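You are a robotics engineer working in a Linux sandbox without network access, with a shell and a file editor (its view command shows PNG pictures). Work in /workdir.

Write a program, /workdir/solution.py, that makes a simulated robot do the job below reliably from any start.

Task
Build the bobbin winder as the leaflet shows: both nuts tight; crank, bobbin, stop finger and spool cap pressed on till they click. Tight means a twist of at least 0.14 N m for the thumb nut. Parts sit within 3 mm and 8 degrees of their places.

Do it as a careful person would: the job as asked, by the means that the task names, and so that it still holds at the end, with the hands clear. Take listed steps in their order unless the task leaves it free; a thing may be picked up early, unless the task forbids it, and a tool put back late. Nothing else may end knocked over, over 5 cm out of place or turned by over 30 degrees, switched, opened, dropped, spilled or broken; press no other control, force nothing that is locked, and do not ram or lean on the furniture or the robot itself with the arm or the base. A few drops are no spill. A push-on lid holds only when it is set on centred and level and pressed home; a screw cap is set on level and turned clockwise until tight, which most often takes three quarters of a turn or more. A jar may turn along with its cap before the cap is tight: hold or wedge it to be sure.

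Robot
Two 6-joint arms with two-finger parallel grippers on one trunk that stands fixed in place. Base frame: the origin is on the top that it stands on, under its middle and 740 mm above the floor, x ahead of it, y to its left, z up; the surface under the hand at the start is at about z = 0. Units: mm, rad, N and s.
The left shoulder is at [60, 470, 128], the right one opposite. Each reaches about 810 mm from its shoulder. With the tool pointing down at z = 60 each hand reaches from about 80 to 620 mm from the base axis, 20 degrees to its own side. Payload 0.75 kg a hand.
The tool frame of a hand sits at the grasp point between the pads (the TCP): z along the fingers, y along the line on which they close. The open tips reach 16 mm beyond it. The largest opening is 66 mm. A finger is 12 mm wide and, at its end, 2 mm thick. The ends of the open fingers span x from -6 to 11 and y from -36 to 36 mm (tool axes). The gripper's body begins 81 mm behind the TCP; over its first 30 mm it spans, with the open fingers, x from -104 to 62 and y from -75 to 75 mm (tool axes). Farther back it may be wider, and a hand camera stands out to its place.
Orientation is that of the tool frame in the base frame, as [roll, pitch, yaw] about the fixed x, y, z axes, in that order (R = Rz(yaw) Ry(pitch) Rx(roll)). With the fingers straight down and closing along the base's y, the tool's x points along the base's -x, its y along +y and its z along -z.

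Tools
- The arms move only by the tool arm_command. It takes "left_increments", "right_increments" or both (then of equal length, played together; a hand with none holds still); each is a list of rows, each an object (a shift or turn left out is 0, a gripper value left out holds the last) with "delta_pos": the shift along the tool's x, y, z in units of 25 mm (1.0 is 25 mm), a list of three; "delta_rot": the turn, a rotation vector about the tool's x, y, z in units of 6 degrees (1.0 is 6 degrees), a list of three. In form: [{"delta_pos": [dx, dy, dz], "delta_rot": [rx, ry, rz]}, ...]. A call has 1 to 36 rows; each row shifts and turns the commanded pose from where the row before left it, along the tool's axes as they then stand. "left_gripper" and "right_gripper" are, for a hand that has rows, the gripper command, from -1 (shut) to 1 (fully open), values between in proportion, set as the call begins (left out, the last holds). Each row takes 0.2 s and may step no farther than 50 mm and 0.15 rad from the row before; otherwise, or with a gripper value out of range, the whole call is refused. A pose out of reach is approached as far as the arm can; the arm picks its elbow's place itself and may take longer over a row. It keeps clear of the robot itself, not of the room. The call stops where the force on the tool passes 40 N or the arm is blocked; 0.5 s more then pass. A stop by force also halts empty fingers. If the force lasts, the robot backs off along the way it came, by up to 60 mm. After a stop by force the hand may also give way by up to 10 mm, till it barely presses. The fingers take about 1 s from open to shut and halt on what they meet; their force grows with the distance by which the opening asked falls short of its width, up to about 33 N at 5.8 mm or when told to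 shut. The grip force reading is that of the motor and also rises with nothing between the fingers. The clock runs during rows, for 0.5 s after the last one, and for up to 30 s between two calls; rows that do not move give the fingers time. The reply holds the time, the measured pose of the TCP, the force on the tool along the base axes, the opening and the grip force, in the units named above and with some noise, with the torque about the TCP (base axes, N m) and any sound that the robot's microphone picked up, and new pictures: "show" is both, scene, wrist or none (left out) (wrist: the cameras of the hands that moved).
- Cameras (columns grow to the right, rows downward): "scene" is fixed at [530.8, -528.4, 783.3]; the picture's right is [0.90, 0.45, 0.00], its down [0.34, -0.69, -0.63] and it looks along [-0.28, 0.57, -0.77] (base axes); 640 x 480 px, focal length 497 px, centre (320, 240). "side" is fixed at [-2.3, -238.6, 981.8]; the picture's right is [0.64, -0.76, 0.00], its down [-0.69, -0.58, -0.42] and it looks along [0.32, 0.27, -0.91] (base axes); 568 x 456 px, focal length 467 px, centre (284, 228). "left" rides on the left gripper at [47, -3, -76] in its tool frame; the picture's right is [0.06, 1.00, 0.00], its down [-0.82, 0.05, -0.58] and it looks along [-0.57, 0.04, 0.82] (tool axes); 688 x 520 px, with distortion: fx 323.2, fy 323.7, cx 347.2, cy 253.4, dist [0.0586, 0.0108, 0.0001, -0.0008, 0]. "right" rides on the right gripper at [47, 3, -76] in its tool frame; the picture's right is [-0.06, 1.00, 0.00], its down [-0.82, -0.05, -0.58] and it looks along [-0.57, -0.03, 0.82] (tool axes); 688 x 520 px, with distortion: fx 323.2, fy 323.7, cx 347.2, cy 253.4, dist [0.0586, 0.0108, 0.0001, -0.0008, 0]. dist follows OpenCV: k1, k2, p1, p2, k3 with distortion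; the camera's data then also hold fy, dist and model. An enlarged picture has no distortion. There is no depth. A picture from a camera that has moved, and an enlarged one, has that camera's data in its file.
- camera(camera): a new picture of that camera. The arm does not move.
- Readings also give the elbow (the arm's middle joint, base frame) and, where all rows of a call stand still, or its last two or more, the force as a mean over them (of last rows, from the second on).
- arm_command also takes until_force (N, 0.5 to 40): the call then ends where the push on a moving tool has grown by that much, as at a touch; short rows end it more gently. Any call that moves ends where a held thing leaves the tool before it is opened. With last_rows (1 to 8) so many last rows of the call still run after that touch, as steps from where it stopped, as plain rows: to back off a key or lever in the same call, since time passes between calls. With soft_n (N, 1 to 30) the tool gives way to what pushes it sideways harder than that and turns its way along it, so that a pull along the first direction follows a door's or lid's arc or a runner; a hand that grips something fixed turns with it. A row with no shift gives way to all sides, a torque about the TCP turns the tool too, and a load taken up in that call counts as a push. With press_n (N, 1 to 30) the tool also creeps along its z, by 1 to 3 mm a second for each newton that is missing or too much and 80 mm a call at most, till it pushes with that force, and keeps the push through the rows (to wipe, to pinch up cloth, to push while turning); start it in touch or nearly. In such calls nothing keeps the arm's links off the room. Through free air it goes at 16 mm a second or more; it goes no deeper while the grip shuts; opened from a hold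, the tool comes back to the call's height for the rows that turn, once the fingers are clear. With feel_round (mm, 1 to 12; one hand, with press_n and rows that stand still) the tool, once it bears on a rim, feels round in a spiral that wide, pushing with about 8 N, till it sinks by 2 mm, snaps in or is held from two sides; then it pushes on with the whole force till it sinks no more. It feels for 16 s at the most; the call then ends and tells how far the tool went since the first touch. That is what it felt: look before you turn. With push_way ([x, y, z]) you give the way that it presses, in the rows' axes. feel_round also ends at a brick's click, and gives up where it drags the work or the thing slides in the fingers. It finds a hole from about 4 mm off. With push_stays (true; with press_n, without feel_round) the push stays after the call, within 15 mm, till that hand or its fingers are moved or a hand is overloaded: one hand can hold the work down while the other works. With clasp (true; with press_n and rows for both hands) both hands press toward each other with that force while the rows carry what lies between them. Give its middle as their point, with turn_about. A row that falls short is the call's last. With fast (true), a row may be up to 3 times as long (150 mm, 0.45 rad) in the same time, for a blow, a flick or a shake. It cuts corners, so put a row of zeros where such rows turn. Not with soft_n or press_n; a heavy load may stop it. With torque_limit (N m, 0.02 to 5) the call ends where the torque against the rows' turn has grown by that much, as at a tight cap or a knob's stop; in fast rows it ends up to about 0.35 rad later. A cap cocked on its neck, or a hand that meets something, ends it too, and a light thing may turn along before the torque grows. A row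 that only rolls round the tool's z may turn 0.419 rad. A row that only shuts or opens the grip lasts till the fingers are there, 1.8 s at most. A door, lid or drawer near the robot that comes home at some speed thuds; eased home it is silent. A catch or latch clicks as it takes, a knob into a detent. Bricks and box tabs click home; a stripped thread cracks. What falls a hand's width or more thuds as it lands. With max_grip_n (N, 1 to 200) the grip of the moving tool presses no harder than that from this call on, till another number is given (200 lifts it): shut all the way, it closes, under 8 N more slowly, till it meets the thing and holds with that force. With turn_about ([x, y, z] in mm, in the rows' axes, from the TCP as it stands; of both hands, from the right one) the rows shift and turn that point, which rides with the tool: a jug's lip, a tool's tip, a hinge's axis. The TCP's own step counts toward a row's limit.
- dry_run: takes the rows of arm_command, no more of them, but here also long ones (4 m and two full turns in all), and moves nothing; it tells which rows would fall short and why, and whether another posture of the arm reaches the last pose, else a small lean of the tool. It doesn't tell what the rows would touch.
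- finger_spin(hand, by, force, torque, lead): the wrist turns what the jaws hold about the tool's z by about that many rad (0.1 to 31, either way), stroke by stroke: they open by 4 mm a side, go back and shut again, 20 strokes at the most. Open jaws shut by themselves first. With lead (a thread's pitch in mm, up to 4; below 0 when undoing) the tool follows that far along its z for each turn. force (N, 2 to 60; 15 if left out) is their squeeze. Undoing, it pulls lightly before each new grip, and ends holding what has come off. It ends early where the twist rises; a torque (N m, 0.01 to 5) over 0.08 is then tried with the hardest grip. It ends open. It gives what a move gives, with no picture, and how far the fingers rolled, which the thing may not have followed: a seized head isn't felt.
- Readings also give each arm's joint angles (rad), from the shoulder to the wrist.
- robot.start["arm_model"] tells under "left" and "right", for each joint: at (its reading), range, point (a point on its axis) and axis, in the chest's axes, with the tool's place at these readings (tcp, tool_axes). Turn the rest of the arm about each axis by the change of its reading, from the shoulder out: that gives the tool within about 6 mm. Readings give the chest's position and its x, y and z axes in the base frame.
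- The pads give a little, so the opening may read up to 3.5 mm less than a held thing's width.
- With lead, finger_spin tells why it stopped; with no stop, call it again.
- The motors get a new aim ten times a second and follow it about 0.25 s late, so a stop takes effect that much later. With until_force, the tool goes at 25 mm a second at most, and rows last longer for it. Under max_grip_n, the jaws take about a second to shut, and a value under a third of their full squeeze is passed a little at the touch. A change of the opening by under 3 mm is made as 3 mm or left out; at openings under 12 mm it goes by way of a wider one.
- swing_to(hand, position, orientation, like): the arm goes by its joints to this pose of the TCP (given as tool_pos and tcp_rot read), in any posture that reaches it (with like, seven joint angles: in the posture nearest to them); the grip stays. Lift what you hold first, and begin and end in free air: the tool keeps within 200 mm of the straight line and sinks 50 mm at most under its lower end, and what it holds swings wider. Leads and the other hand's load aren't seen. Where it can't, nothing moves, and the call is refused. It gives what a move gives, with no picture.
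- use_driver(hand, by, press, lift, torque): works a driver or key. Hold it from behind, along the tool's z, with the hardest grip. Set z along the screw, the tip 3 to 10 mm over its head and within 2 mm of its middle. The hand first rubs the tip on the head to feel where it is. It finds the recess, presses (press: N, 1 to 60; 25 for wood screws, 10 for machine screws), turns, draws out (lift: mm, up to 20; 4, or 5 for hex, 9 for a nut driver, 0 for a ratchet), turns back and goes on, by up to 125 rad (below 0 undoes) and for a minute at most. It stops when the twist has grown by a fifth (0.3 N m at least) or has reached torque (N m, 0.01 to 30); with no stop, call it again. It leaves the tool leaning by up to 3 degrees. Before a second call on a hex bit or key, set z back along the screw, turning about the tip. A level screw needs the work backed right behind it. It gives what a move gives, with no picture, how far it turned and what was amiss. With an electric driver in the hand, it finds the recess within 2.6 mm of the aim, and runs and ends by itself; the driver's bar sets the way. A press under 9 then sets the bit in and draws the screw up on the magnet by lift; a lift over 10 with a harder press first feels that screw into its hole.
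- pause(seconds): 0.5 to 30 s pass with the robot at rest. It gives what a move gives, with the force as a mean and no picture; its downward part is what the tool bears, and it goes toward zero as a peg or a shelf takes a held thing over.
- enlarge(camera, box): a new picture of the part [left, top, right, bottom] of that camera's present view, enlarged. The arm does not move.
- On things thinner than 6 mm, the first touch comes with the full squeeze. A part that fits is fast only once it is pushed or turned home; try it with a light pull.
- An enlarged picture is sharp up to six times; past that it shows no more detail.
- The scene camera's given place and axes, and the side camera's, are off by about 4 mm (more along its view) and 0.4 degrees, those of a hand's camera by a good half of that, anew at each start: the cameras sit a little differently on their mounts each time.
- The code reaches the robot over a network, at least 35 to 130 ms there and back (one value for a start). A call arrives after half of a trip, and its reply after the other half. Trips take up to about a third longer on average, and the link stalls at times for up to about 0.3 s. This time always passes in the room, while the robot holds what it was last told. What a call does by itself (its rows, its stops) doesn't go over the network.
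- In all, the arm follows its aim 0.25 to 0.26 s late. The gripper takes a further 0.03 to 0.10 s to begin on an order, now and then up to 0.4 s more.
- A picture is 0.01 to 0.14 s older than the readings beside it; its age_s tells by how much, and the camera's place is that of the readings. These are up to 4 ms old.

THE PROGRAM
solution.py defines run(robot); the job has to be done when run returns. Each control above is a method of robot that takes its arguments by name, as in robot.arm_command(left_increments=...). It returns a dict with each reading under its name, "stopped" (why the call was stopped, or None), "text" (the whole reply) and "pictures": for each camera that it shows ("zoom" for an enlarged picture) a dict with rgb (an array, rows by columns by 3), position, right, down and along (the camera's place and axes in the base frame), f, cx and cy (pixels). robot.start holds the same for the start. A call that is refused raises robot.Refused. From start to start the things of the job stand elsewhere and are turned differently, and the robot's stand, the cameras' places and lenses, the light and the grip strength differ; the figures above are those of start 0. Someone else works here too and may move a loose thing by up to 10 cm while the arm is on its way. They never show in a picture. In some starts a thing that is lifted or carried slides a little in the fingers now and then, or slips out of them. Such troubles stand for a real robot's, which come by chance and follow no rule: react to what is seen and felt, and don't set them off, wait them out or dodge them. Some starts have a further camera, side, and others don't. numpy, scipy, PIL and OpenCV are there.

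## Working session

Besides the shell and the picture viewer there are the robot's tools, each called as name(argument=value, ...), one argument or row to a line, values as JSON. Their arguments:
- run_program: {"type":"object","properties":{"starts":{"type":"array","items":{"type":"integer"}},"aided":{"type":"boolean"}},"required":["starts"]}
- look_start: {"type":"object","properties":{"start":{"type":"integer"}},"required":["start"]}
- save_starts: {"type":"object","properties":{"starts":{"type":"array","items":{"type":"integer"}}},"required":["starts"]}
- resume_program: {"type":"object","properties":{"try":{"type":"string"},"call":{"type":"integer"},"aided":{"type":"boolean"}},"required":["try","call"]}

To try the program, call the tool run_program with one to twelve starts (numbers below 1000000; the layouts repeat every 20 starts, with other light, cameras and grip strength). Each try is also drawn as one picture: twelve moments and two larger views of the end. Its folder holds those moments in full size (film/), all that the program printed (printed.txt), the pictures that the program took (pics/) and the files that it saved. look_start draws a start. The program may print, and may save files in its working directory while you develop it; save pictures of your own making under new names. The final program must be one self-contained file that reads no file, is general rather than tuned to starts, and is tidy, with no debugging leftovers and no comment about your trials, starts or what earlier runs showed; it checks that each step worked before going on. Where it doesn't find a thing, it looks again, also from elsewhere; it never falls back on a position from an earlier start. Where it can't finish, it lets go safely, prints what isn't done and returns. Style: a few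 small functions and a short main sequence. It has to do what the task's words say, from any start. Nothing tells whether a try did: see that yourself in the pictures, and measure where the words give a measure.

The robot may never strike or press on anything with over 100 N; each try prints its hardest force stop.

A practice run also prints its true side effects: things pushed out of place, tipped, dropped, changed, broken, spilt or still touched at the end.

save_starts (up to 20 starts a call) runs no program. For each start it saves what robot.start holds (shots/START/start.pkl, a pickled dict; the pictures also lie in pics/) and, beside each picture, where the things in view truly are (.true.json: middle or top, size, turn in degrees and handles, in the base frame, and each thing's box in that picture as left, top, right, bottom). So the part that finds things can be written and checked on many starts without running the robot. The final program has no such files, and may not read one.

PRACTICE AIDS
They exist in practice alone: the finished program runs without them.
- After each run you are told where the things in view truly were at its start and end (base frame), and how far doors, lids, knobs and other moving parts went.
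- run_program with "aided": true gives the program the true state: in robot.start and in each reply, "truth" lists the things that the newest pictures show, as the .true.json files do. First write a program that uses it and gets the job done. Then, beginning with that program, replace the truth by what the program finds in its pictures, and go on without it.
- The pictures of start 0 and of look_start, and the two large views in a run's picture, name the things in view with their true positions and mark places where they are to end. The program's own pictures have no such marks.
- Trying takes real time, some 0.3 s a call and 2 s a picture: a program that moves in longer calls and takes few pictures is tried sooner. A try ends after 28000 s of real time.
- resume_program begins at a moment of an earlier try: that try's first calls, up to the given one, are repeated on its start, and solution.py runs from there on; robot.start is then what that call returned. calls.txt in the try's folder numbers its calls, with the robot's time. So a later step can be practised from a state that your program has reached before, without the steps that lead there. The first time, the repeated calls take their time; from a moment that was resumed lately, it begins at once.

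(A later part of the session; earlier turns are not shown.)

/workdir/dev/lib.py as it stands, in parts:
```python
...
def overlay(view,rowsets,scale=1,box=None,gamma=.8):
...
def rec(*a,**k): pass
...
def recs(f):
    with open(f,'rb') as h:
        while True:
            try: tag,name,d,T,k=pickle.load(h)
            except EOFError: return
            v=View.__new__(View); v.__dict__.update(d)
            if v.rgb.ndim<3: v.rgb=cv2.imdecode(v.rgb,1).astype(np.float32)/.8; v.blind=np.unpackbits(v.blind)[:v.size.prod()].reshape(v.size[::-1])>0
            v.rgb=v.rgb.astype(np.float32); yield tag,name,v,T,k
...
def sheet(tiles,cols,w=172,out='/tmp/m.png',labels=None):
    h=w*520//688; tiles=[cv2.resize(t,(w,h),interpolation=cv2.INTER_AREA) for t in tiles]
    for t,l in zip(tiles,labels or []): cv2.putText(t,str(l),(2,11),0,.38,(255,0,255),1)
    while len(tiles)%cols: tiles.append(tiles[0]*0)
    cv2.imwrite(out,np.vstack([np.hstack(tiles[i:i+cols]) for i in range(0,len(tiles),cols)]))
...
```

run_program(
  starts=[80,81,82,83,84,85,86,87],
)

```text
start 80: the program ran to its end; ended at 1219 s after 829 calls; force stops 0; side effects: none; picture: runs/041_start80/film.png
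truly, at the start (base frame, mm): drive wheel middle [409.0, -213.0, 24.0], turned -56.0 degrees; idler hub middle [338.0, 364.0, 7.0], turned 83.0 degrees; rubber tyre middle [362.0, 229.0, 5.0], turned -157.0 degrees; spindle middle [430.0, 352.0, 23.0], turned 24.0 degrees; bridge plate middle [338.0, -53.0, 16.0], turned -100.0 degrees; spool pin middle [296.0, 150.0, 49.0], turned -89.0 degrees; felt pad middle [294.0, 254.0, 20.0], turned -89.0 degrees; thread spool middle [203.0, 394.0, 26.0], turned -97.0 degrees; thread guide middle [295.0, 202.0, 32.0], turned -89.0 degrees; thumb nut middle [481.0, -251.0, 7.0], turned 100.0 degrees; thumb nut middle [267.0, -340.0, 7.0], turned 145.0 degrees; crank middle [185.0, -277.0, 8.0], turned 6.0 degrees; bobbin middle [325.0, 68.0, 6.0], turned 76.0 degrees; stop finger middle [277.0, -193.0, 6.0], turned -72.0 degrees; spool cap middle [59.0, -181.0, 6.0], turned -130.0 degrees; pin rest middle [295.0, 202.0, 13.0], turned -89.0 degrees
truly, at the end (base frame, mm): drive wheel middle [207.0, -65.0, 42.0], turned -8.0 degrees; idler hub middle [206.0, -21.0, 25.0], turned 55.0 degrees; rubber tyre middle [205.0, -21.0, 26.0], turned 169.0 degrees; spindle middle [206.0, 4.0, 41.0], turned -35.0 degrees; bridge plate middle [261.0, -12.0, 24.0], turned -112.0 degrees; spool pin middle [265.0, 51.0, 26.0], turned -118.0 degrees; felt pad middle [296.0, 250.0, 20.0], turned -89.0 degrees; thread spool middle [203.0, 394.0, 26.0], turned -97.0 degrees; thread guide middle [252.0, 43.0, 40.0], turned -90.0 degrees; thumb nut middle [481.0, -251.0, 7.0], turned 100.0 degrees; thumb nut middle [267.0, -340.0, 7.0], turned 145.0 degrees; crank middle [208.0, -81.0, 73.0], turned -90.0 degrees; bobbin middle [206.0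, 4.0, 56.0], turned 66.0 degrees; stop finger middle [233.0, 4.0, 56.0], turned -90.0 degrees; spool cap middle [59.0, -181.0, 6.0], turned -130.0 degrees; pin rest middle [297.0, 198.0, 13.0], turned -89.0 degrees
idler hub: dropped
bridge plate: dropped
lost bridge plate the bridge plate is out of reach
bobbin: dropped
crank: the crank is not where it was
crank: dropped
spool pin: dropped
spool pin: the fingers did not get to the spool pin
lost spool pin the spool pin is out of reach
Not fitted: bridge plate, thumb nut, thumb nut, spool pin, felt pad, thread spool, spool cap

start 81: the program ran to its end; ended at 2037 s after 1420 calls; force stops 0; side effects: none; picture: runs/041_start81/film.png
truly, at the start (base frame, mm): drive wheel middle [405.0, -365.0, 24.0], turned -83.0 degrees; idler hub middle [133.0, 292.0, 7.0], turned 68.0 degrees; rubber tyre middle [193.0, 203.0, 5.0], turned -76.0 degrees; spindle middle [443.0, 161.0, 23.0], turned -126.0 degrees; bridge plate middle [366.0, 75.0, 16.0], turned -88.0 degrees; spool pin middle [347.0, 249.0, 49.0], turned -85.0 degrees; felt pad middle [338.0, 353.0, 20.0], turned -85.0 degrees; thread spool middle [440.0, 271.0, 26.0], turned -18.0 degrees; thread guide middle [343.0, 301.0, 32.0], turned -85.0 degrees; thumb nut middle [106.0, -141.0, 7.0], turned 42.0 degrees; thumb nut middle [427.0, -126.0, 7.0], turned 151.0 degrees; crank middle [459.0, -55.0, 8.0], turned -8.0 degrees; bobbin middle [467.0, -3.0, 6.0], turned -31.0 degrees; stop finger middle [242.0, -160.0, 6.0], turned -108.0 degrees; spool cap middle [331.0, -250.0, 6.0], turned -41.0 degrees; bridge rest middle [366.0, 76.0, 6.0], turned -88.0 degrees
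truly, at the end (base frame, mm): drive wheel middle [256.0, -15.0, 42.0], turned -37.0 degrees; idler hub middle [256.0, 29.0, 25.0], turned 55.0 degrees; rubber tyre middle [255.0, 28.0, 26.0], turned -83.0 degrees; spindle middle [256.0, 54.0, 41.0], turned 64.0 degrees; bridge plate middle [360.0, 24.0, 4.0], turned -86.0 degrees; spool pin middle [198.0, 249.0, 3.0], turned 139.0 degrees; felt pad middle [338.0, 353.0, 20.0], turned -84.0 degrees; thread spool middle [440.0, 271.0, 26.0], turned -18.0 degrees; thread guide middle [340.0, 269.0, 32.0], turned -89.0 degrees; thumb nut middle [106.0, -141.0, 7.0], turned 42.0 degrees; thumb nut middle [427.0, -126.0, 7.0], turned 151.0 degrees; crank middle [256.0, -31.0, 73.0], turned -90.0 degrees; bobbin middle [256.0, 54.0, 56.0], turned 16.0 degrees; stop finger middle [277.0, -80.0, 22.0], turned -102.0 degrees; spool cap middle [331.0, -250.0, 6.0], turned -41.0 degrees; pin rest middle [343.0, 302.0, 13.0], turned -84.0 degrees
rubber tyre: dropped
spindle: dropped
bridge plate: stopped in row 6 (left hand): the held thing left the tool; the commanded pose is now the measured one
lost bridge plate the bridge plate was not found
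bobbin: dropped
crank: dropped
stop finger: dropped
lost stop finger the stop finger was not found
thread guide: dropped
thread guide: the fingers missed the thread guide
thread guide: the fingers missed the thread guide
thread guide: the fingers missed the thread guide
thread guide: the fingers missed the thread guide
thread guide: the fingers missed the thread guide
thread guide: the fingers missed the thread guide
thread guide: the fingers missed the thread guide
thread guide: the fingers missed the thread guide
thread guide: the fingers missed the thread guide
thread guide: the fingers missed the thread guide
thread guide: the fingers missed the thread guide
lost thread guide the thread guide could not be fitted
spool pin: dropped
spool pin: the fingers did not get to the spool pin
spool pin: the fingers missed the spool pin
spool pin: the fingers missed the spool pin
spool pin: the fingers did not get to the spool pin
spool pin: the fingers did not get to the spool pin
spool pin: the fingers missed the spool pin
spool pin: the fingers missed the spool pin
spool pin: the fingers missed the spool pin
spool pin: the fingers did not get to the spool pin
spool pin: the fingers did not get to the spool pin
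spool pin: the fingers did not get to the spool pin
lost spool pin the spool pin could not be fitted
Not fitted: bridge plate, thumb nut, thumb nut, stop finger, thread guide, spool pin, felt pad, thread spool, spool cap

start 82: the program ran to its end; ended at 1527 s after 1055 calls; force stops 1, the hardest at 40 N; side effects: none; picture: runs/041_start82/film.png
truly, at the start (base frame, mm): drive wheel middle [424.0, -408.0, 24.0], turned 165.0 degrees; idler hub middle [377.0, -52.0, 7.0], turned 179.0 degrees; rubber tyre middle [429.0, -37.0, 5.0], turned -53.0 degrees; spindle middle [290.0, 199.0, 23.0], turned -159.0 degrees; bridge plate middle [372.0, -198.0, 16.0], turned -64.0 degrees; spool pin middle [357.0, 37.0, 49.0], turned -89.0 degrees; felt pad middle [356.0, 141.0, 20.0], turned -89.0 degrees; thread spool middle [252.0, 136.0, 26.0], turned 23.0 degrees; thread guide middle [356.0, 89.0, 32.0], turned -89.0 degrees; thumb nut middle [199.0, -506.0, 7.0], turned 75.0 degrees; thumb nut middle [106.0, -160.0, 7.0], turned 3.0 degrees; crank middle [329.0, -433.0, 8.0], turned -150.0 degrees; bobbin middle [184.0, 230.0, 6.0], turned -6.0 degrees; stop finger middle [227.0, -334.0, 6.0], turned -83.0 degrees; spool cap middle [256.0, -420.0, 6.0], turned -151.0 degrees; pin rest middle [356.0, 89.0, 13.0], turned -89.0 degrees
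truly, at the end (base frame, mm): drive wheel middle [206.0, -165.0, 42.0], turned -107.0 degrees; idler hub middle [206.0, -121.0, 25.0], turned 30.0 degrees; rubber tyre middle [206.0, -121.0, 26.0], turned -22.0 degrees; spindle middle [206.0, -96.0, 41.0], turned 175.0 degrees; bridge plate middle [306.0, -165.0, 12.0], turned -75.0 degrees; spool pin middle [238.0, -25.0, 57.0], turned -101.0 degrees; felt pad middle [238.0, -25.0, 32.0], turned -120.0 degrees; thread spool middle [238.0, -25.0, 60.0], turned 75.0 degrees; thread guide middle [252.0, -58.0, 40.0], turned -90.0 degrees; thumb nut middle [199.0, -506.0, 7.0], turned 75.0 degrees; thumb nut middle [106.0, -160.0, 7.0], turned 3.0 degrees; crank middle [206.0, -180.0, 73.0], turned -90.0 degrees; bobbin middle [206.0, -96.0, 56.0], turned -153.0 degrees; stop finger middle [233.0, -96.0, 56.0], turned -88.0 degrees; spool cap middle [238.0, -25.0, 93.0], turned -105.0 degrees; bridge rest middle [371.0, -198.0, 6.0], turned -64.0 degrees
drive wheel: dropped
idler hub: the fingers missed the idler hub
idler hub: stopped in row 1 (right hand): the force on the tool passed its limit at 40 N (the readings are from after the stop); the commanded pose is now the measured one
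bridge plate: dropped
lost bridge plate the bridge plate is out of reach
bobbin: dropped
crank: dropped
stop finger: dropped
thread spool: dropped
Not fitted: bridge plate, thumb nut, thumb nut

start 83: the program ran to its end; ended at 1600 s after 1122 calls; force stops 3, the hardest at 40 N; side effects: none; picture: runs/041_start83/film.png
truly, at the start (base frame, mm): drive wheel middle [445.0, -398.0, 24.0], turned -63.0 degrees; idler hub middle [469.0, 110.0, 7.0], turned -45.0 degrees; rubber tyre middle [179.0, 83.0, 5.0], turned -136.0 degrees; spindle middle [328.0, 304.0, 23.0], turned -13.0 degrees; bridge plate middle [406.0, -43.0, 16.0], turned -90.0 degrees; spool pin middle [407.0, 93.0, 49.0], turned -85.0 degrees; felt pad middle [398.0, 197.0, 20.0], turned -85.0 degrees; thread spool middle [123.0, -12.0, 26.0], turned 86.0 degrees; thread guide middle [403.0, 145.0, 32.0], turned -85.0 degrees; thumb nut middle [231.0, -403.0, 7.0], turned -140.0 degrees; thumb nut middle [390.0, -325.0, 7.0], turned 85.0 degrees; crank middle [92.0, -240.0, 8.0], turned -53.0 degrees; bobbin middle [371.0, -164.0, 6.0], turned 36.0 degrees; stop finger middle [259.0, -286.0, 6.0], turned 79.0 degrees; spool cap middle [447.0, -267.0, 6.0], turned 103.0 degrees; bridge rest middle [406.0, -42.0, 6.0], turned -90.0 degrees
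truly, at the end (base frame, mm): drive wheel middle [256.0, -115.0, 42.0], turned 32.0 degrees; idler hub middle [256.0, -72.0, 25.0], turned -90.0 degrees; rubber tyre middle [256.0, -72.0, 26.0], turned -137.0 degrees; spindle middle [256.0, -46.0, 41.0], turned -69.0 degrees; bridge plate middle [344.0, -48.0, 4.0], turned -93.0 degrees; spool pin middle [288.0, 25.0, 57.0], turned -112.0 degrees; felt pad middle [288.0, 25.0, 32.0], turned -160.0 degrees; thread spool middle [288.0, 25.0, 60.0], turned 102.0 degrees; thread guide middle [337.0, 23.0, 11.0], turned 149.0 degrees; thumb nut middle [231.0, -403.0, 7.0], turned -140.0 degrees; thumb nut middle [389.0, -327.0, 7.0], turned 85.0 degrees; crank middle [256.0, -131.0, 73.0], turned -90.0 degrees; bobbin middle [331.0, -98.0, 18.0], turned 38.0 degrees; stop finger middle [283.0, -46.0, 55.0], turned 87.0 degrees; spool cap middle [288.0, 26.0, 93.0], turned 133.0 degrees; pin rest middle [405.0, 143.0, 13.0], turned -84.0 degrees
drive wheel: dropped
spindle: dropped
bridge plate: dropped
lost bridge plate the bridge plate is out of reach
bobbin: dropped
lost bobbin the bobbin is out of reach
crank: dropped
stop finger: dropped
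lost stop finger the stop finger did not go home
thread guide: dropped
felt pad: dropped
felt pad: stopped in row 9 (left hand): the held thing left the tool; the commanded pose is now the measured one
Not fitted: bridge plate, thumb nut, thumb nut, bobbin, stop finger

start 84: the program ran to its end; ended at 4283 s after 2783 calls; force stops 0; side effects: none; picture: runs/041_start84/film.png
truly, at the start (base frame, mm): drive wheel middle [183.0, -165.0, 24.0], turned -143.0 degrees; idler hub middle [332.0, 287.0, 7.0], turned -74.0 degrees; rubber tyre middle [247.0, 416.0, 5.0], turned 3.0 degrees; spindle middle [93.0, 273.0, 23.0], turned -128.0 degrees; bridge plate middle [305.0, 46.0, 16.0], turned -104.0 degrees; spool pin middle [237.0, 242.0, 49.0], turned -106.0 degrees; felt pad middle [266.0, 341.0, 20.0], turned -106.0 degrees; thread spool middle [156.0, 319.0, 26.0], turned 134.0 degrees; thread guide middle [251.0, 292.0, 32.0], turned -106.0 degrees; thumb nut middle [150.0, -367.0, 7.0], turned 90.0 degrees; thumb nut middle [195.0, -250.0, 7.0], turned 89.0 degrees; crank middle [305.0, -91.0, 8.0], turned -33.0 degrees; bobbin middle [327.0, 232.0, 6.0], turned 144.0 degrees; stop finger middle [196.0, -336.0, 6.0], turned -59.0 degrees; spool cap middle [-27.0, -82.0, 6.0], turned 71.0 degrees; bridge rest middle [305.0, 47.0, 6.0], turned -104.0 degrees
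truly, at the end (base frame, mm): drive wheel middle [156.0, -15.0, 42.0], turned 110.0 degrees; idler hub middle [156.0, 28.0, 25.0], turned -126.0 degrees; rubber tyre middle [155.0, 28.0, 26.0], turned 133.0 degrees; spindle middle [156.0, 54.0, 41.0], turned -128.0 degrees; bridge plate middle [245.0, 16.0, 4.0], turned -95.0 degrees; spool pin middle [188.0, 125.0, 57.0], turned -147.0 degrees; felt pad middle [233.0, 234.0, 24.0], turned -123.0 degrees; thread spool middle [188.0, 125.0, 56.0], turned 109.0 degrees; thumb nut middle [150.0, -367.0, 7.0], turned 90.0 degrees; thumb nut middle [195.0, -250.0, 7.0], turned 89.0 degrees; crank middle [156.0, -30.0, 73.0], turned -90.0 degrees; bobbin middle [286.0, 174.0, 10.0], turned 114.0 degrees; stop finger middle [183.0, 54.0, 56.0], turned -89.0 degrees; spool cap middle [188.0, 125.0, 93.0], turned -4.0 degrees; pin rest middle [251.0, 287.0, 13.0], turned -107.0 degrees; thread cone middle [550.0, 525.0, 57.0], turned -20.0 degrees
drive wheel: dropped
idler hub: dropped
rubber tyre: dropped
bridge plate: dropped
lost bridge plate the bridge plate is out of reach
bobbin: dropped
lost bobbin the bobbin was not found
crank: dropped
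thread guide: dropped
thread guide: the thread guide is not where it was
thread guide: the thread guide is not where it was
thread guide: the thread guide is not where it was
thread guide: the thread guide is not where it was
thread guide: the thread guide is not where it was
thread guide: the thread guide is not where it was
thread guide: the thread guide is not where it was
thread guide: the thread guide is not where it was
thread guide: the thread guide is not where it was
thread guide: the thread guide is not where it was
thread guide: the thread guide is not where it was
lost thread guide the thread guide could not be fitted
spool pin: dropped
felt pad: dropped
lost felt pad the felt pad was not found
thread spool: dropped
thread spool: the fingers did not get to the thread spool
thread spool: the fingers did not get to the thread spool
thread spool: the fingers did not get to the thread spool
thread spool: the fingers did not get to the thread spool
spool cap: dropped
Not fitted: bridge plate, thumb nut, thumb nut, bobbin, thread guide, felt pad

start 85: the program ran to its end; ended at 1996 s after 1331 calls; force stops 3, the hardest at 40 N; side effects: none; picture: runs/041_start85/film.png
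truly, at the start (base frame, mm): drive wheel middle [154.0, -146.0, 24.0], turned -42.0 degrees; idler hub middle [110.0, 215.0, 7.0], turned -63.0 degrees; rubber tyre middle [366.0, 39.0, 5.0], turned -74.0 degrees; spindle middle [447.0, 327.0, 23.0], turned -20.0 degrees; bridge plate middle [451.0, -52.0, 16.0], turned -102.0 degrees; spool pin middle [246.0, 121.0, 49.0], turned -118.0 degrees; felt pad middle [295.0, 213.0, 20.0], turned -118.0 degrees; thread spool middle [252.0, 340.0, 26.0], turned -132.0 degrees; thread guide middle [270.0, 167.0, 32.0], turned -118.0 degrees; thumb nut middle [371.0, -157.0, 7.0], turned 141.0 degrees; thumb nut middle [351.0, -269.0, 7.0], turned -50.0 degrees; crank middle [414.0, -374.0, 8.0], turned 126.0 degrees; bobbin middle [369.0, 170.0, 6.0], turned -102.0 degrees; stop finger middle [152.0, -353.0, 6.0], turned -44.0 degrees; spool cap middle [209.0, -273.0, 6.0], turned 122.0 degrees; pin rest middle [270.0, 167.0, 13.0], turned -118.0 degrees
truly, at the end (base frame, mm): drive wheel middle [252.0, -117.0, 42.0], turned -173.0 degrees; idler hub middle [253.0, -74.0, 25.0], turned -63.0 degrees; rubber tyre middle [253.0, -74.0, 26.0], turned -100.0 degrees; spindle middle [253.0, -48.0, 41.0], turned 58.0 degrees; bridge plate middle [253.0, -91.0, 38.0], turned -92.0 degrees; spool pin middle [276.0, 49.0, 57.0], turned -116.0 degrees; felt pad middle [294.0, 212.0, 20.0], turned -118.0 degrees; thread spool middle [252.0, 340.0, 26.0], turned -132.0 degrees; thread guide middle [300.0, -12.0, 40.0], turned -91.0 degrees; thumb nut middle [371.0, -157.0, 7.0], turned 141.0 degrees; thumb nut middle [251.0, -162.0, 48.0], turned -167.0 degrees; crank middle [251.0, -133.0, 73.0], turned -91.0 degrees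; bobbin middle [253.0, -48.0, 56.0], turned -133.0 degrees; stop finger middle [281.0, -49.0, 55.0], turned 86.0 degrees; spool cap middle [209.0, -273.0, 6.0], turned 122.0 degrees; pin rest middle [270.0, 166.0, 13.0], turned -118.0 degrees
drive wheel: dropped
idler hub: dropped
spindle: dropped
bridge plate: dropped
thumb nut: dropped
crank: dropped
stop finger: dropped
lost stop finger the stop finger did not go home
spool pin: dropped
lost spool pin the spool pin is out of reach
Not fitted: thumb nut, stop finger, spool pin, felt pad, thread spool, spool cap

start 86: the program ran to its end; ended at 1751 s after 1173 calls; force stops 0; side effects: none; picture: runs/041_start86/film.png
truly, at the start (base frame, mm): drive wheel middle [200.0, -366.0, 24.0], turned 61.0 degrees; idler hub middle [250.0, 251.0, 7.0], turned -20.0 degrees; rubber tyre middle [206.0, 186.0, 5.0], turned 107.0 degrees; spindle middle [397.0, 27.0, 23.0], turned -168.0 degrees; bridge plate middle [291.0, -60.0, 16.0], turned -76.0 degrees; spool pin middle [304.0, 76.0, 49.0], turned -86.0 degrees; felt pad middle [296.0, 180.0, 20.0], turned -86.0 degrees; thread spool middle [85.0, 149.0, 26.0], turned -137.0 degrees; thread guide middle [300.0, 128.0, 32.0], turned -86.0 degrees; thumb nut middle [385.0, -180.0, 7.0], turned -36.0 degrees; thumb nut middle [259.0, -215.0, 7.0], turned 132.0 degrees; crank middle [348.0, -355.0, 8.0], turned -112.0 degrees; bobbin middle [304.0, 237.0, 6.0], turned 50.0 degrees; stop finger middle [255.0, -297.0, 6.0], turned -87.0 degrees; spool cap middle [373.0, 104.0, 6.0], turned -149.0 degrees; pin rest middle [300.0, 128.0, 13.0], turned -86.0 degrees
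truly, at the end (base frame, mm): drive wheel middle [153.0, -68.0, 42.0], turned 165.0 degrees; idler hub middle [154.0, -26.0, 25.0], turned -24.0 degrees; rubber tyre middle [154.0, -26.0, 26.0], turned 77.0 degrees; spindle middle [154.0, 0.0, 41.0], turned 168.0 degrees; bridge plate middle [154.0, -42.0, 38.0], turned -91.0 degrees; spool pin middle [209.0, 59.0, 19.0], turned -74.0 degrees; felt pad middle [296.0, 180.0, 20.0], turned -86.0 degrees; thread spool middle [85.0, 149.0, 26.0], turned -137.0 degrees; thread guide middle [201.0, 38.0, 40.0], turned 91.0 degrees; thumb nut middle [153.0, -114.0, 48.0], turned -25.0 degrees; thumb nut middle [259.0, -215.0, 7.0], turned 132.0 degrees; crank middle [153.0, -84.0, 73.0], turned -91.0 degrees; bobbin middle [154.0, 0.0, 56.0], turned 145.0 degrees; stop finger middle [182.0, 0.0, 56.0], turned -90.0 degrees; spool cap middle [373.0, 104.0, 6.0], turned -149.0 degrees; thread cone middle [550.0, 475.0, 57.0], turned -20.0 degrees
drive wheel: dropped
idler hub: dropped
spindle: dropped
thumb nut: dropped
bobbin: dropped
stop finger: dropped
thread guide: dropped
spool pin: dropped
spool pin: the fingers missed the spool pin
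spool pin: the spool pin is not where it was
spool pin: the fingers missed the spool pin
spool pin: the spool pin is not where it was
spool pin: the spool pin is not where it was
lost spool pin the spool pin is out of reach
Not fitted: thumb nut, spool pin, felt pad, thread spool, spool cap

start 87: the program ran to its end; ended at 1278 s after 854 calls; force stops 0; side effects: none; picture: runs/041_start87/film.png
truly, at the start (base frame, mm): drive wheel middle [273.0, -411.0, 24.0], turned -28.0 degrees; idler hub middle [461.0, 238.0, 7.0], turned 114.0 degrees; rubber tyre middle [205.0, 328.0, 5.0], turned -120.0 degrees; spindle middle [326.0, 246.0, 23.0], turned -100.0 degrees; bridge plate middle [383.0, 69.0, 16.0], turned -87.0 degrees; spool pin middle [394.0, 209.0, 49.0], turned -92.0 degrees; felt pad middle [398.0, 313.0, 20.0], turned -92.0 degrees; thread spool middle [463.0, 437.0, 26.0], turned -65.0 degrees; thread guide middle [396.0, 261.0, 32.0], turned -92.0 degrees; thumb nut middle [150.0, -71.0, 7.0], turned 68.0 degrees; thumb nut middle [382.0, -239.0, 7.0], turned 37.0 degrees; crank middle [216.0, -213.0, 8.0], turned -85.0 degrees; bobbin middle [259.0, 250.0, 6.0], turned -51.0 degrees; stop finger middle [98.0, -298.0, 6.0], turned 23.0 degrees; spool cap middle [402.0, -77.0, 6.0], turned -22.0 degrees; winder base middle [270.0, 30.0, 29.0], turned -90.0 degrees
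truly, at the end (base frame, mm): 
idler hub: dropped
lost idler hub the idler hub was not found
bridge plate: dropped
lost bridge plate the bridge plate is out of reach
crank: the crank is not where it was
crank: dropped
spool pin: dropped
lost spool pin the spool pin is out of reach
Not fitted: idler hub, rubber tyre, bridge plate, thumb nut, thumb nut, spool pin, felt pad, thread spool, spool cap
```

```bash
cd /workdir && grep -l "left the tool" runs/*/printed.txt | while read f; do d=$(dirname $f); echo $d $(grep "left the tool" $f | cut -c1-50); done; ls runs | wc -l; cat dev/pics.py dev/seg.py
```

```text
runs/031_start40 crank: stopped in row 5 (right hand): the held thi
runs/031_start44 idler hub: stopped in row 7 (left hand): the held
runs/038_start61 crank: stopped in row 7 (right hand): the held thi crank: stopped in row 6 (right hand): the held thi
runs/039_start82 spindle: stopped in row 6 (left hand): the held th felt pad: stopped in row 9 (left hand): the held t
runs/039_start83 felt pad: stopped in row 18 (left hand): the held
runs/039_start87 drive wheel: stopped in row 7 (right hand): the he
runs/040_start74 thumb nut: stopped in row 7 (right hand): the held
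runs/040_start77 rubber tyre: stopped in row 5 (left hand): the hel
runs/041_start81 bridge plate: stopped in row 6 (left hand): the he
runs/041_start83 felt pad: stopped in row 9 (left hand): the held t
123
"""pics.py run cols width from to kinds: sheet of a run's overlays"""
exec(open('dev/lib.py').read())
tiles=[];lab=[]
for spec in sys.argv[3:]:
    s,a,b,*kinds=spec.split(':'); d=sorted(_g.glob(f'runs/*_start{s}'))[-1] if '_' not in s else 'runs/'+s
    for f in sorted(_g.glob(d+'/*.jpg')):
        n,k=os.path.basename(f)[:-4].split('_')
        if int(a)<=int(n)<=int(b) and (not kinds or k in kinds): tiles.append(cv2.imread(f)); lab.append(f'{s} {n} {k}')
sheet(tiles,int(sys.argv[1]),int(sys.argv[2]),labels=lab)
"""seg.py run part-index [from] [to]: the log lines of one part"""
import sys,re,glob
d=glob.glob(f'/workdir/runs/*_start{sys.argv[1]}')if '_' not in sys.argv[1] else ['/workdir/runs/'+sys.argv[1]]
L=open(sorted(d)[-1]+'/log.txt').read().split('\n'); k=int(sys.argv[2]); cps=[i for i,l in enumerate(L) if l.startswith('CHECKPOINT')]
tag=lambda i:L[i].split()[1]
a=next((i for i in cps if tag(i)==('found' if k==0 else str(k-1))),0) if k>=0 else 0; b=next((i for i in cps if tag(i)==(str(k) if k>=0 else 'found')),len(L))
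out=[re.sub(r' +',' ',re.sub(r'/ \w+ joints allow.*?\]|arm_command \| clock: |; the commanded pose.*','',l)).replace('[ ','[')[:170] for l in L[a:b+1]]
print('\n'.join(out[int(sys.argv[3]) if sys.argv[3:] else 0:int(sys.argv[4]) if sys.argv[4:] else None]))
```

```bash
cd /workdir && for s in 80 81 82 83 84 87; do echo "== $s plate"; python3 dev/seg.py $s 4 | grep -v "^ held\|^ grasp" | head -9; done; for s in 80 81 85 86 87; do echo "== $s pin"; python3 dev/seg.py $s 11 | grep -v "^ held\|^ grasp" | head -14; done
```

```text
== 80 plate
CHECKPOINT 3 309 clock 462.5 14:50:51 cpu 70
PLAN bridge plate right 309 seated yaw 81 90 lean -0
 seen 316 [-0.34 -0.11 0.55 -0.07 -0.04 -0.2 ] score 0.87 share 0.90
DROPPED bridge plate 326 [208.9 -3.04 69.95] in base frame [-12.8 15.22 69.95]
TROUBLE 326 dropped (array([208.9 , -3.04, 69.95]), 38.9)
 base 331 [-0.2 0.36 -0.59 0.34 -0.03 0.2 ] share 0.70
 inspect 332 [-0.95 -1.18 1.12 0.44 -0.03 -0.16] score 0.15 share 0.23
 found bridge plate 0.74 [260.32 -11.04 18.39] tilt 18
FAILED bridge plate the bridge plate is out of reach
== 81 plate
CHECKPOINT 3 321 clock 482.7 14:50:52 cpu 88
PLAN bridge plate left 321 seated yaw 273 270 lean -0
 seen 326 [0.31 0.61 0.8 0.37 0.1 0.02] score 0.89 share 0.89
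 call 336 508.4 / stopped in row 6 (left hand): the held thing left the tool
TROUBLE 336 stopped in row 6 (left hand): the held thing left the tool
 base 342 [0. -0.8 -0.28 -0.04 0.13 0.31] share 0.78
 inspect 343 [-1.03 0.99 24.15 -0.73 -0.1 -1.54] score 0.08 share 0.24
FAILED bridge plate the bridge plate was not found
 SHORT 535 ['left hand out of reach, approached as far as the arm can: row 7 (row 7: joint 5 at its end (1 is at the shoulder); short by 5.0 mm and 0.0 rad)']
== 82 plate
CHECKPOINT 3 317 clock 465.5 14:50:42 cpu 84
PLAN bridge plate right 317 seated yaw 117 90 lean -0
 seen 322 [-0.12 -0.01 0.72 -0.11 -0.03 -0.05] score 0.92 share 0.89
DROPPED bridge plate 334 [266.85 -133.53 71.18] in base frame [37.98 -13.79 71.18]
TROUBLE 334 dropped (array([266.85, -133.53, 71.18]), 39.1)
 found bridge plate 0.68 [314.69 -164.96 8.1 ] tilt 14
FAILED bridge plate the bridge plate is out of reach
CHECKPOINT 4 364 clock 536.8 14:52:05 cpu 100
== 83 plate
CHECKPOINT 3 431 clock 618.8 14:53:29 cpu 119
PLAN bridge plate right 431 seated yaw 90 90 lean -0
 seen 438 [-0.04 -0.48 0.58 -0.04 -0.01 -0.18] score 0.94 share 0.88
DROPPED bridge plate 450 [271.59 -53.08 76.25] in base frame [-0.98 15.75 76.25]
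TROUBLE 450 dropped (array([271.59, -53.08, 76.25]), 39.1)
 base 455 [-0.09 1.34 -0.23 0.15 -0.26 0.19] share 0.72
 inspect 456 [1.67 -0.6 1.43 0.43 0.1 3.2 ] score 0.14 share 0.24
 found bridge plate 0.46 [342.47 -44.86 7.33] tilt 36
FAILED bridge plate the bridge plate is out of reach
== 84 plate
CHECKPOINT 3 374 clock 566.0 14:52:43 cpu 94
PLAN bridge plate left 374 seated yaw 255 270 lean -0
 seen 379 [0.01 0.48 0.47 0. 0.05 -0.02] score 0.93 share 0.89
DROPPED bridge plate 389 [194.9 -10.91 78.99] in base frame [21.2 -40.09 78.99]
TROUBLE 389 dropped (array([194.9 , -10.91, 78.99]), 39.1)
 found bridge plate 0.44 [246.98 16.54 8.15] tilt 36
FAILED bridge plate the bridge plate is out of reach
CHECKPOINT 4 404 clock 616.7 14:53:34 cpu 100
== 87 plate
CHECKPOINT 3 350 clock 541.8 14:52:11 cpu 141
PLAN bridge plate left 350 seated yaw 273 270 lean -0
 seen 355 [-0.27 -0.32 0.23 0.23 -0.04 -0.08] score 0.81 share 0.88
DROPPED bridge plate 366 [269.87 -13.34 79.92] in base frame [-4.62 -46.82 79.92]
TROUBLE 366 dropped (array([269.87, -13.34, 79.92]), 39.1)
 base 371 [0.44 0.36 0.12 -0.19 0.05 0.12] share 0.79
 inspect 372 [0.1 -0.45 18.56 0.21 -0.1 -2.16] score 0.16 share 0.24
 found bridge plate 0.58 [364.51 28.05 0.37] tilt 0
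FAILED bridge plate the bridge plate is out of reach
== 80 pin
CHECKPOINT 10 703 clock 1027.9 15:02:18 cpu 135
PLAN spool pin left 703 seated yaw 301 300 lean -0
 seen 708 [-0.46 1.22 4.74 0.33 -0.21 0. ] score 0.64 share 0.82
DROPPED spool pin 720 [244.89 68. 90.53] in base frame [24.03 86.24 90.53]
TROUBLE 720 dropped (array([244.89, 68. , 90.53]), 16.8)
 base 725 [0.16 0.39 0.08 -0.32 -0.26 0.22] share 0.67
 inspect 726 [-0.76 1.08 13.32 0.47 0.08 -0. ] score 0.11 share 0.51
 found spool pin 0.49 [276.63 -63.58 17.99] tilt 90
PLAN spool pin right 811 [80. -120. 2.77] yaw 270 180 lean 90
 seen 816 [-0.02 10.5 -6.62 2.35 -0.03 0.1 ] score 0.73 share 0.51
TROUBLE 821 the fingers did not get to the spool pin (array([278.54, -105.68, 16.19]), 17.8)
FAILED spool pin the spool pin is out of reach
CHECKPOINT 11 829 clock 1219.0 15:05:57 cpu 171
== 81 pin
CHECKPOINT 10 1217 clock 1750.5 15:14:55 cpu 359
PLAN spool pin left 1217 seated yaw 321 300 lean -0
 seen 1222 [-0.57 0.28 2.15 0.07 0.19 0. ] score 0.58 share 0.83
DROPPED spool pin 1232 [290.7 114.77 91.02] in base frame [23.47 82.99 91.02]
TROUBLE 1232 dropped (array([290.7 , 114.77, 91.02]), 16.4)
 base 1237 [1.22 -0.49 -0.31 -0.24 0.07 -0.29] share 0.78
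 inspect 1238 [-0.68 1.13 13.33 0.15 -0.86 0. ] score 0.11 share 0.33
 found spool pin 0.44 [343.38 17.58 3.16] tilt 90
PLAN spool pin right 1246 [180. -60. 2.77] yaw 269 209 lean 90
 seen 1253 [-1.65 -2.19 -2.27 0.15 -0. 0.12] score 0.52 share 0.48
TROUBLE 1259 the fingers did not get to the spool pin (array([342.14, -38.1 , 8.63]), 17.2)
PLAN spool pin right 1262 [140. 0. 2.88] yaw 89 119 lean 90
 seen 1267 [1.71 3.53 5.46 2.69 -0.02 0.39] score 0.49 share 0.55
TROUBLE 1273 the fingers missed the spool pin (array([344.94, -34.23, 8.83]), 0.0)
== 85 pin
CHECKPOINT 10 1257 clock 1888.0 15:21:28 cpu 256
PLAN spool pin left 1257 seated yaw 302 300 lean -0
 seen 1262 [-0.22 0.68 1.66 0.12 0.08 0. ] score 0.67 share 0.81
DROPPED spool pin 1274 [287.17 16.57 90.74] in base frame [21.77 87.02 90.74]
TROUBLE 1274 dropped (array([287.17, 16.57, 90.74]), 16.6)
 base 1279 [0.14 -0.69 -1.11 0.94 0.33 -0.39] share 0.69
 inspect 1280 [-0.62 0.6 15.84 0.4 -0.32 0. ] score 0.09 share 0.44
 found spool pin 0.59 [249.92 -109.62 15.1 ] tilt 0
FAILED spool pin the spool pin is out of reach
CHECKPOINT 11 1331 clock 1996.2 15:23:31 cpu 277
== 86 pin
CHECKPOINT 10 1058 clock 1593.0 15:14:43 cpu 188
PLAN spool pin left 1058 seated yaw 304 285 lean -0
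 seen 1063 [0.08 0.2 0.06 0.29 0.24 0. ] score 0.70 share 0.83
DROPPED spool pin 1075 [187.94 63.62 91.16] in base frame [18.39 85.44 91.16]
TROUBLE 1075 dropped (array([187.94, 63.62, 91.16]), 16.7)
 base 1080 [-0.31 -0.84 0.02 0.24 -0.27 -0.05] share 0.77
 inspect 1081 [-0.01 0.18 -0.65 0.15 0.05 -0. ] score 0.00 share 0.32
 found spool pin 0.49 [232.8 61.92 -0.16] tilt 1
PLAN spool pin left 1088 seated yaw 255 285 lean -0
 seen 1093 [-9.72 -8.69 -3.11 0.26 1.17 0. ] score 0.57 share 0.37
TROUBLE 1101 the fingers missed the spool pin (array([224.47, 55.1 , 44.8 ]), 0.0)
PLAN spool pin left 1104 seated yaw 45 300 lean -0
 seen 1110 [2.64 2.13 -2.66 0.54 0.59 0. ] score 0.25 share 0.31
TROUBLE 1110 the spool pin is not where it was (array([227.49, 54.02, 95. ]), 17.0)
== 87 pin
CHECKPOINT 10 686 clock 1045.0 15:02:05 cpu 208
PLAN spool pin left 686 seated yaw 328 300 lean -0
 seen 691 [0.09 0.19 0.66 0.2 0.06 -0. ] score 0.64 share 0.82
DROPPED spool pin 703 [298.8 120.92 93.21] in base frame [23.92 86.91 93.21]
TROUBLE 703 dropped (array([298.8 , 120.92, 93.21]), 16.8)
 base 708 [-0.08 -0.6 0.19 0.35 -0.12 0. ] share 0.76
 inspect 709 [-0.35 0.8 15.56 1.09 -0.51 0. ] score 0.09 share 0.27
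 found spool pin 0.43 [176.46 -427.27 2.73] tilt 90
FAILED spool pin the spool pin is out of reach
CHECKPOINT 11 854 clock 1278.2 15:06:56 cpu 272
```

```bash
cd /workdir && cat dev/lib.py dev/hooks.py; cat src/30_view.py
```

```text
import glob as _g, sys, pickle, os, time
for _f in sorted(_g.glob('/workdir/src/*.py')): exec(compile(open(_f).read(),_f,'exec'))
np.set_printoptions(precision=2, suppress=True, linewidth=200)
DEG=np.array([1,1,1,57.3,57.3,57.3])
def overlay(view,rowsets,scale=1,box=None,gamma=.8):
    im=(255*np.clip(view.rgb/190,0,1)**gamma).astype(np.uint8)[...,::-1].copy()
    im[view.blind,0]=np.minimum(im[view.blind,0].astype(int)+50,255)
    o=np.zeros(2)
    if box is not None: im=im[max(box[1],0):box[3],max(box[0],0):box[2]]; o=np.maximum(box[:2],0)
    im=cv2.resize(im,None,fx=scale,fy=scale,interpolation=cv2.INTER_CUBIC)
    for rows,col in zip(rowsets,[(255,0,255),(0,255,255),(255,255,0),(0,0,255)]*9):
        for p in view.pixels(rows[:,:3]): cv2.circle(im,tuple((((p-o+.5)*scale-.5)*16).astype(int)),11,col,-1,cv2.LINE_AA,4)
    return im

def log(*a): print(*a)
def rec(*a,**k): pass
def save(*a,**k): pass
JL=[]; SIGHTS=[]
def recs(f):
    with open(f,'rb') as h:
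        while True:
            try: tag,name,d,T,k=pickle.load(h)
            except EOFError: return
            v=View.__new__(View); v.__dict__.update(d)
            if v.rgb.ndim<3: v.rgb=cv2.imdecode(v.rgb,1).astype(np.float32)/.8; v.blind=np.unpackbits(v.blind)[:v.size.prod()].reshape(v.size[::-1])>0
            v.rgb=v.rgb.astype(np.float32); yield tag,name,v,T,k
TRUTH=pickle.load(open('/workdir/dev/truth20.pkl','rb'))
def load_cp(path):
    class U(pickle.Unpickler):
        def find_class(s,m,n): return globals()[n] if m=='devmod' else super().find_class(m,n)
    b=U(open(path,'rb')).load()[0]
    for p,new in zip(b.parts,kit()): p.__dict__.update({k:v for k,v in new.__dict__.items() if k not in('T','fitted','moves','rest')})
    for r,sh in zip(b.rests,(PLATE_REST,PIN_REST)): r.shape=sh
    for a in b.arms: a.spin=np.sign(a.axes[5]@a.tool[:3,2]); a.adrift=False
    return b
def sheet(tiles,cols,w=172,out='/tmp/m.png',labels=None):
    h=w*520//688; tiles=[cv2.resize(t,(w,h),interpolation=cv2.INTER_AREA) for t in tiles]
    for t,l in zip(tiles,labels or []): cv2.putText(t,str(l),(2,11),0,.38,(255,0,255),1)
    while len(tiles)%cols: tiles.append(tiles[0]*0)
    cv2.imwrite(out,np.vstack([np.hstack(tiles[i:i+cols]) for i in range(0,len(tiles),cols)]))
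VERBOSE=0
# dev only: call counting, tracing, checkpoints
import pickle, time, os, sys
np.set_printoptions(precision=2, suppress=True, linewidth=220)
DEG=np.array([1,1,1,57.3,57.3,57.3])
class Counted:
    def __init__(s,robot,n=0): s.__dict__.update(r=robot,n=n,start=robot.start,Refused=robot.Refused,truth={},clock=0); s.keep(robot.start)
    def keep(s,out):
        for t in out.get('truth',[]): s.truth[t['name']]=t
        s.clock=out.get('clock',s.clock)
    def __getattr__(s,k):
        f=getattr(s.r,k)
        def g(**kw):
            s.n+=1; out=f(**kw); s.keep(out)
            if k=='dry_run': log('   dry',s.n,out['text'][:90]); return out
            with open('trace.txt','a') as tf: print(s.n,k,{a:(len(b) if a.endswith('ments') else b) for a,b in kw.items() if a not in('position','orientation','like','box')},*[x for h in('left','right') if h+'_increments' in kw or kw.get('hand')==h for x in(out[h+'_tool_pos'],out[h+'_joint angles'],out[h+'_ft_force'],out[h+'_ft_torque'],out[h+'_width'])],file=tf)
            if out.get('stopped') or k in('finger_spin',) or 'hear' in out.get('text','') or 'sound' in out.get('text',''): log('   call',s.n,k,'|',' / '.join(l for l in out['text'].split('\n') if not l.startswith(('left_','right_','chest'))))
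            return out
        return g
def log(*a):
    with open('log.txt','a') as f: print(*a,file=f)
def overlay(view,rowsets,scale=1,box=None,gamma=.8):
    im=(255*np.clip(view.rgb/190,0,1)**gamma).astype(np.uint8)[...,::-1].copy()
    im[view.blind,0]=np.minimum(im[view.blind,0].astype(int)+40,255)
    for rows,col in zip(rowsets,[(255,0,255),(0,255,255),(255,255,0),(0,0,255)]*9):
        for p in view.pixels(rows[:,:3]): cv2.circle(im,tuple((p*16).astype(int)),11,col,-1,cv2.LINE_AA,4)
    return im
def checkpoint(b,tag,**extra):
    b.extra=extra
    import types; m=sys.modules['devmod']=types.ModuleType('devmod')
    for k,v in list(globals().items()):
        if isinstance(v,type) and v.__module__ in(__name__,'devmod'): v.__module__='devmod'; setattr(m,k,v)
    r=b.robot
    for o in(b,*b.arms): o.robot=None
    for a in b.arms: a.reply={k:v for k,v in a.reply.items() if k!='pictures'}
    pickle.dump((b,r.n),open(f'cp_{tag}.pkl','wb')); log('CHECKPOINT',tag,r.n,'clock',r.clock,time.strftime('%X'),'cpu %.0f'%time.process_time())
    for o in(b,*b.arms): o.robot=r
def restore(robot,path):
    class U(pickle.Unpickler):
        def find_class(s,m,n): return globals()[n] if m=='devmod' else super().find_class(m,n)
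    b,n=U(open(path,'rb')).load(); r=robot; r.n=n
    for o in(b,*b.arms): o.robot=r
    for p,new in zip(b.parts,kit()): p.__dict__.update({k:v for k,v in new.__dict__.items() if k not in('T','fitted','moves','rest','last','arm','held','free','hold','setbacks','plan','touched') or not hasattr(p,k)})
    for x,sh in zip(b.rests,(PLATE_REST,PIN_REST)): x.shape=sh
    for a in b.arms: a.spin=np.sign(a.axes[5]@a.tool[:3,2]); a.adrift=False
    return b
def save(name,view,rowsets): cv2.imwrite(f'{name}.jpg',overlay(view,rowsets))
def rec(tag,name,view,T,**k):
    d=dict(view.__dict__); d['rgb']=cv2.imencode('.png',np.clip(d['rgb']*.8,0,255).astype(np.uint8))[1]; d['blind']=np.packbits(d['blind']); d['grains']={}
    pickle.dump((tag,name,d,T,k),open('rec.pkl','ab'))
def truth_pose(t):
    c=np.array(t['centre']); T=upright(c[0],c[1],t['foot_top_z'][0],np.radians(t['yaw']))
    if t['name']=='stop finger': T=T@upright(0,8.5,0,-np.pi/2)
    if t['name']=='crank': T=upright(*c[:2],0,np.radians(t['yaw']))@(pose((-15.5,14.5,9),(np.pi/2,0,0)) if t['tilt']>45 else pose((-15.5,0,0)))
    return T
JL=[]; SIGHTS=[]
VERBOSE=0
def resumed(robot):
    log('START',time.strftime('%X'))
    path=open('/workdir/dev/resume.txt').read().strip()
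    return restore(robot,path) if path and robot.start['clock']>0 else None
# ------------------------------------------------------------------ pictures


class View:
    """A picture with its camera. Its pose T may be replaced by a better estimate."""

    def __init__(self, picture):
        rgb = picture["rgb"].astype(np.float32)
        self.rgb = rgb * np.float32(150 / max(np.percentile(rgb[::4, ::4], 90), 1))
        axes = np.stack([picture[k] for k in ("right", "down", "along")], 1)
        self.T = pose(picture["position"], Rotation.from_matrix(axes).as_matrix())
        self.f = np.array([picture["f"], picture.get("fy", picture["f"])])
        self.centre = np.array([picture["cx"], picture["cy"]]) - 0.5
        self.dist = np.array(picture.get("dist", np.zeros(5)), float)
        self.size = np.array(rgb.shape[1::-1])
        self.blind, self.grains = np.zeros(rgb.shape[:2], bool), {}

    @property
    def eye(self):
        return self.T[:3, 3]

    def pixels(self, points):
        local = apply(inv(self.T), points)
        u = np.clip(local[..., :2] / np.maximum(local[..., 2:], 1e-3), -3, 3)
        r2 = (u * u).sum(-1, keepdims=True)
        k1, k2, p1, p2 = self.dist[:4]
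        skew = r2 * (p2, p1) + 2 * u * (u @ (p2, p1))[..., None]
        return self.centre + self.f * (u * (1 + k1 * r2 + k2 * r2 * r2) + skew)

    def rays(self, pixels):
        u = (np.asarray(pixels, float).reshape(-1, 1, 2) - self.centre) / self.f
        u = cv2.undistortPoints(u, np.eye(3), self.dist).reshape(-1, 2)
        return np.c_[u, np.ones(len(u))] @ self.T[:3, :3].T

    def on_level(self, pixels, z):
        rays = self.rays(pixels)
        return self.eye + rays * (z - self.eye[2]) / np.minimum(rays[:, 2:], -1e-3)

    def sees(self, points, margin=3):
        pixels = self.pixels(points)
        inside = ((pixels > margin) & (pixels < self.size - 1 - margin)).all(-1)
        col, row = np.moveaxis(np.clip(pixels, 0, self.size - 1).round().astype(int), -1, 0)
        return inside & ~self.blind[row, col]

    def sample(self, image, pixels):
        pixels = np.asarray(pixels, np.float32)
        return cv2.remap(image, pixels[..., 0], pixels[..., 1], cv2.INTER_LINEAR,
                         borderMode=cv2.BORDER_REPLICATE)

    def edges(self, shape, T, spacing, others=()):
        """The edges of a shape at pose T that this picture shows, past the other shapes."""
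        rows = moved(T, contour(shape, apply(inv(T), self.eye), spacing))
        rows = rows[self.sees(rows[:, :3])]
        for other, at in others:
            rows = rows[~covered(other, apply(inv(at), self.eye), apply(inv(at), rows[:, :3]))]
        return rows

    def across(self, rows):
        """The pixels of edge points, and the edge's normal at each."""
        pixels = self.pixels(rows[:, :3])
        along = unit(self.pixels(rows[:, :3] + 0.1 * rows[:, 3:]) - pixels)
        return pixels, along[:, ::-1] * (1, -1)

    def steps(self, pixels, normals, reach, blur):
        """Colour steps along each normal: their distances in pixels and their weights."""
        offsets = np.arange(-reach - 3 * blur, reach + 3 * blur, 0.5 * blur)
        lines = pixels[:, None] + offsets[:, None] * normals[:, None]
        aside = blur * normals[:, None, ::-1] * (1, -1)
        colours = sum(self.sample(self.rgb, lines + k * aside) for k in (-1, 0, 1)) / 3
        slope = 2 * norm(gaussian_filter1d(colours, 1.6, axis=1, order=1), axis=2)
        a, b, c = slope[:, :-2], slope[:, 1:-1], slope[:, 2:]
        peak = (b > a) & (b >= c) & (b > 2)
        exact = offsets[1:-1] + peak * 0.25 * blur * (a - c) / np.minimum(a - 2 * b + c, -1e-6)
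        return exact, peak * b * b / (b * b + 36) * np.sqrt(b / (slope.max(1)[:, None] + 1e-6))

    def grain(self, shrink):
        """The way that edges run in the shrunk picture, as cosine and sine of the doubled angle."""
        if shrink not in self.grains:
            rgb = cv2.resize(self.rgb, None, fx=1 / shrink, fy=1 / shrink, interpolation=cv2.INTER_AREA)
            rgb = cv2.GaussianBlur(rgb, (0, 0), 0.7)
            gx, gy = cv2.Sobel(rgb, -1, 1, 0) / 8, cv2.Sobel(rgb, -1, 0, 1) / 8
            xx, xy, yy = (gx * gx).sum(2), (gx * gy).sum(2), (gy * gy).sum(2)
            self.grains[shrink] = np.dstack([xx - yy, 2 * xy]) / (xx + yy + 16)[..., None]
        return self.grains[shrink]

    def search(self, rows, shifts, step):
        """How well the edges match for each of the shifts, which lie a step apart."""
        pixels, normals = self.across(rows)
        slope = np.stack([self.pixels(rows[:, :3] + e) - pixels for e in np.eye(3)])
        shrink = max(int(step * norm(slope[:2], axis=2).mean() / 1.5), 1)
        found = self.sample(self.grain(shrink), (pixels + np.tensordot(shifts, slope, 1) + 0.5) / shrink - 0.5)
        ways = np.c_[normals[:, 0] ** 2 - normals[:, 1] ** 2, 2 * normals[:, 0] * normals[:, 1]]
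        return (found * ways).sum(2).mean(1)


Fit = namedtuple("Fit", "T share count spread")
EVIDENCE = 60  # the most independent edge points that one picture counts for


def leeway(shift, turn=0.0):
    """The steps that a fit may take, in mm and degrees along and about the axes."""
    return np.diag(np.r_[np.broadcast_to(shift, 3), np.radians(np.broadcast_to(turn, 3))])


def fit_edges(views, edges, T, free, scales=(2, 1, 0.5, 0.25), pivot=None):
    """Moves pose T till edges(view, T) lie on colour steps. The columns of free are the likely
    steps about the pivot, and scales the search widths in mm. Gives the pose, the share and
    count of edge points that found a step, and the covariance of the step."""
    pivot = T[:3, 3] if pivot is None else pivot
    start, total, found = T, np.zeros(free.shape[1]), np.zeros(0)
    weight = np.eye(len(total))
    for scale in scales:
        terms = []
        for view in views:
            rows = edges(view, T)
            if len(rows) < 4:
                continue
            pixels, normals = view.across(rows)
            pull = np.stack([((view.pixels(rows[:, :3] + 0.01 * e) - pixels) * normals).sum(1)
                             for e in np.eye(3)], 1) / 0.01
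            slope = np.c_[pull, np.cross(rows[:, :3] - pivot, pull)] @ free
            width = max(scale * np.median(norm(pull, axis=1)), 0.7)
            offsets, strength = view.steps(pixels, normals, 3 * width, max(1, width / 4))
            terms.append((slope / width, offsets / width, strength, min(1, EVIDENCE / len(rows))))
        if not terms:
            break
        step = np.zeros(len(total))
        for _ in range(8):
            weight, drive, found = np.eye(len(total)), -total, []
            for slope, offsets, strength, worth in terms:
                match = strength * np.exp(-0.5 * (offsets - (slope @ step)[:, None]) ** 2)
                match /= match.sum(1, keepdims=True) + 0.1
                found.append(match.sum(1))
                weight = weight + worth * slope.T @ (slope * found[-1][:, None])
                drive = drive + worth * slope.T @ (match * offsets).sum(1)
            step = np.linalg.solve(weight, drive)
        total, found = total + step, np.concatenate(found)
        T = nudged(start, free @ total, pivot)
    share = found.mean() if len(found) else 0.0
    return Fit(T, share, found.sum(), free @ np.linalg.solve(weight, free.T))


def best_match(views, edges, guesses, reach, step=0.8, axes=np.eye(3)[:2]):
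    """The guess and its shift along two axes with which the edges match best, and that match."""
    span = np.arange(-reach, reach + step / 2, step)
    shifts = np.stack(np.meshgrid(span, span), -1).reshape(-1, 2) @ axes
    best = guesses[0], 0.0
    for T in guesses:
        seen = [(view, edges(view, T)) for view in views]
        scores = sum(len(rows) * view.search(rows[::len(rows) // 250 + 1], shifts, step)
                     for view, rows in seen if len(rows)) / (sum(len(rows) for _, rows in seen) + 8)
        if np.max(scores) > best[1]:
            best = pose(shifts[scores.argmax()]) @ T, scores.max()
    return best
```

```bash
cd /workdir && cat > dev/surv.py <<'EOF'
"""surv.py cols width run:after_name:count ... : wide views of the searches after a part's first close look"""
exec(open('dev/lib.py').read())
tiles=[];lab=[]
for spec in sys.argv[3:]:
    d,name,a,b=spec.split(':'); on=False; k=0
    for tag,n,v,T,kk in recs(f'runs/{d}/rec.pkl'):
        on|=tag=='seen' and n==name
        if on and tag=='survey':
            if int(a)<=k<int(b): tiles.append(overlay(v,[])); lab.append(f'{d} {name} {k}')
            k+=1
            if k>=int(b): break
sheet(tiles,int(sys.argv[1]),int(sys.argv[2]),labels=lab)
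EOF
python3 -W ignore dev/surv.py 3 520 "041_start81:bridge plate:0:1" "041_start80:bridge plate:0:1" "041_start82:bridge plate:0:1" "041_start83:bridge plate:0:1" "041_start84:bridge plate:0:1" "041_start87:bridge plate:0:1"
```

```text
(no output)
```

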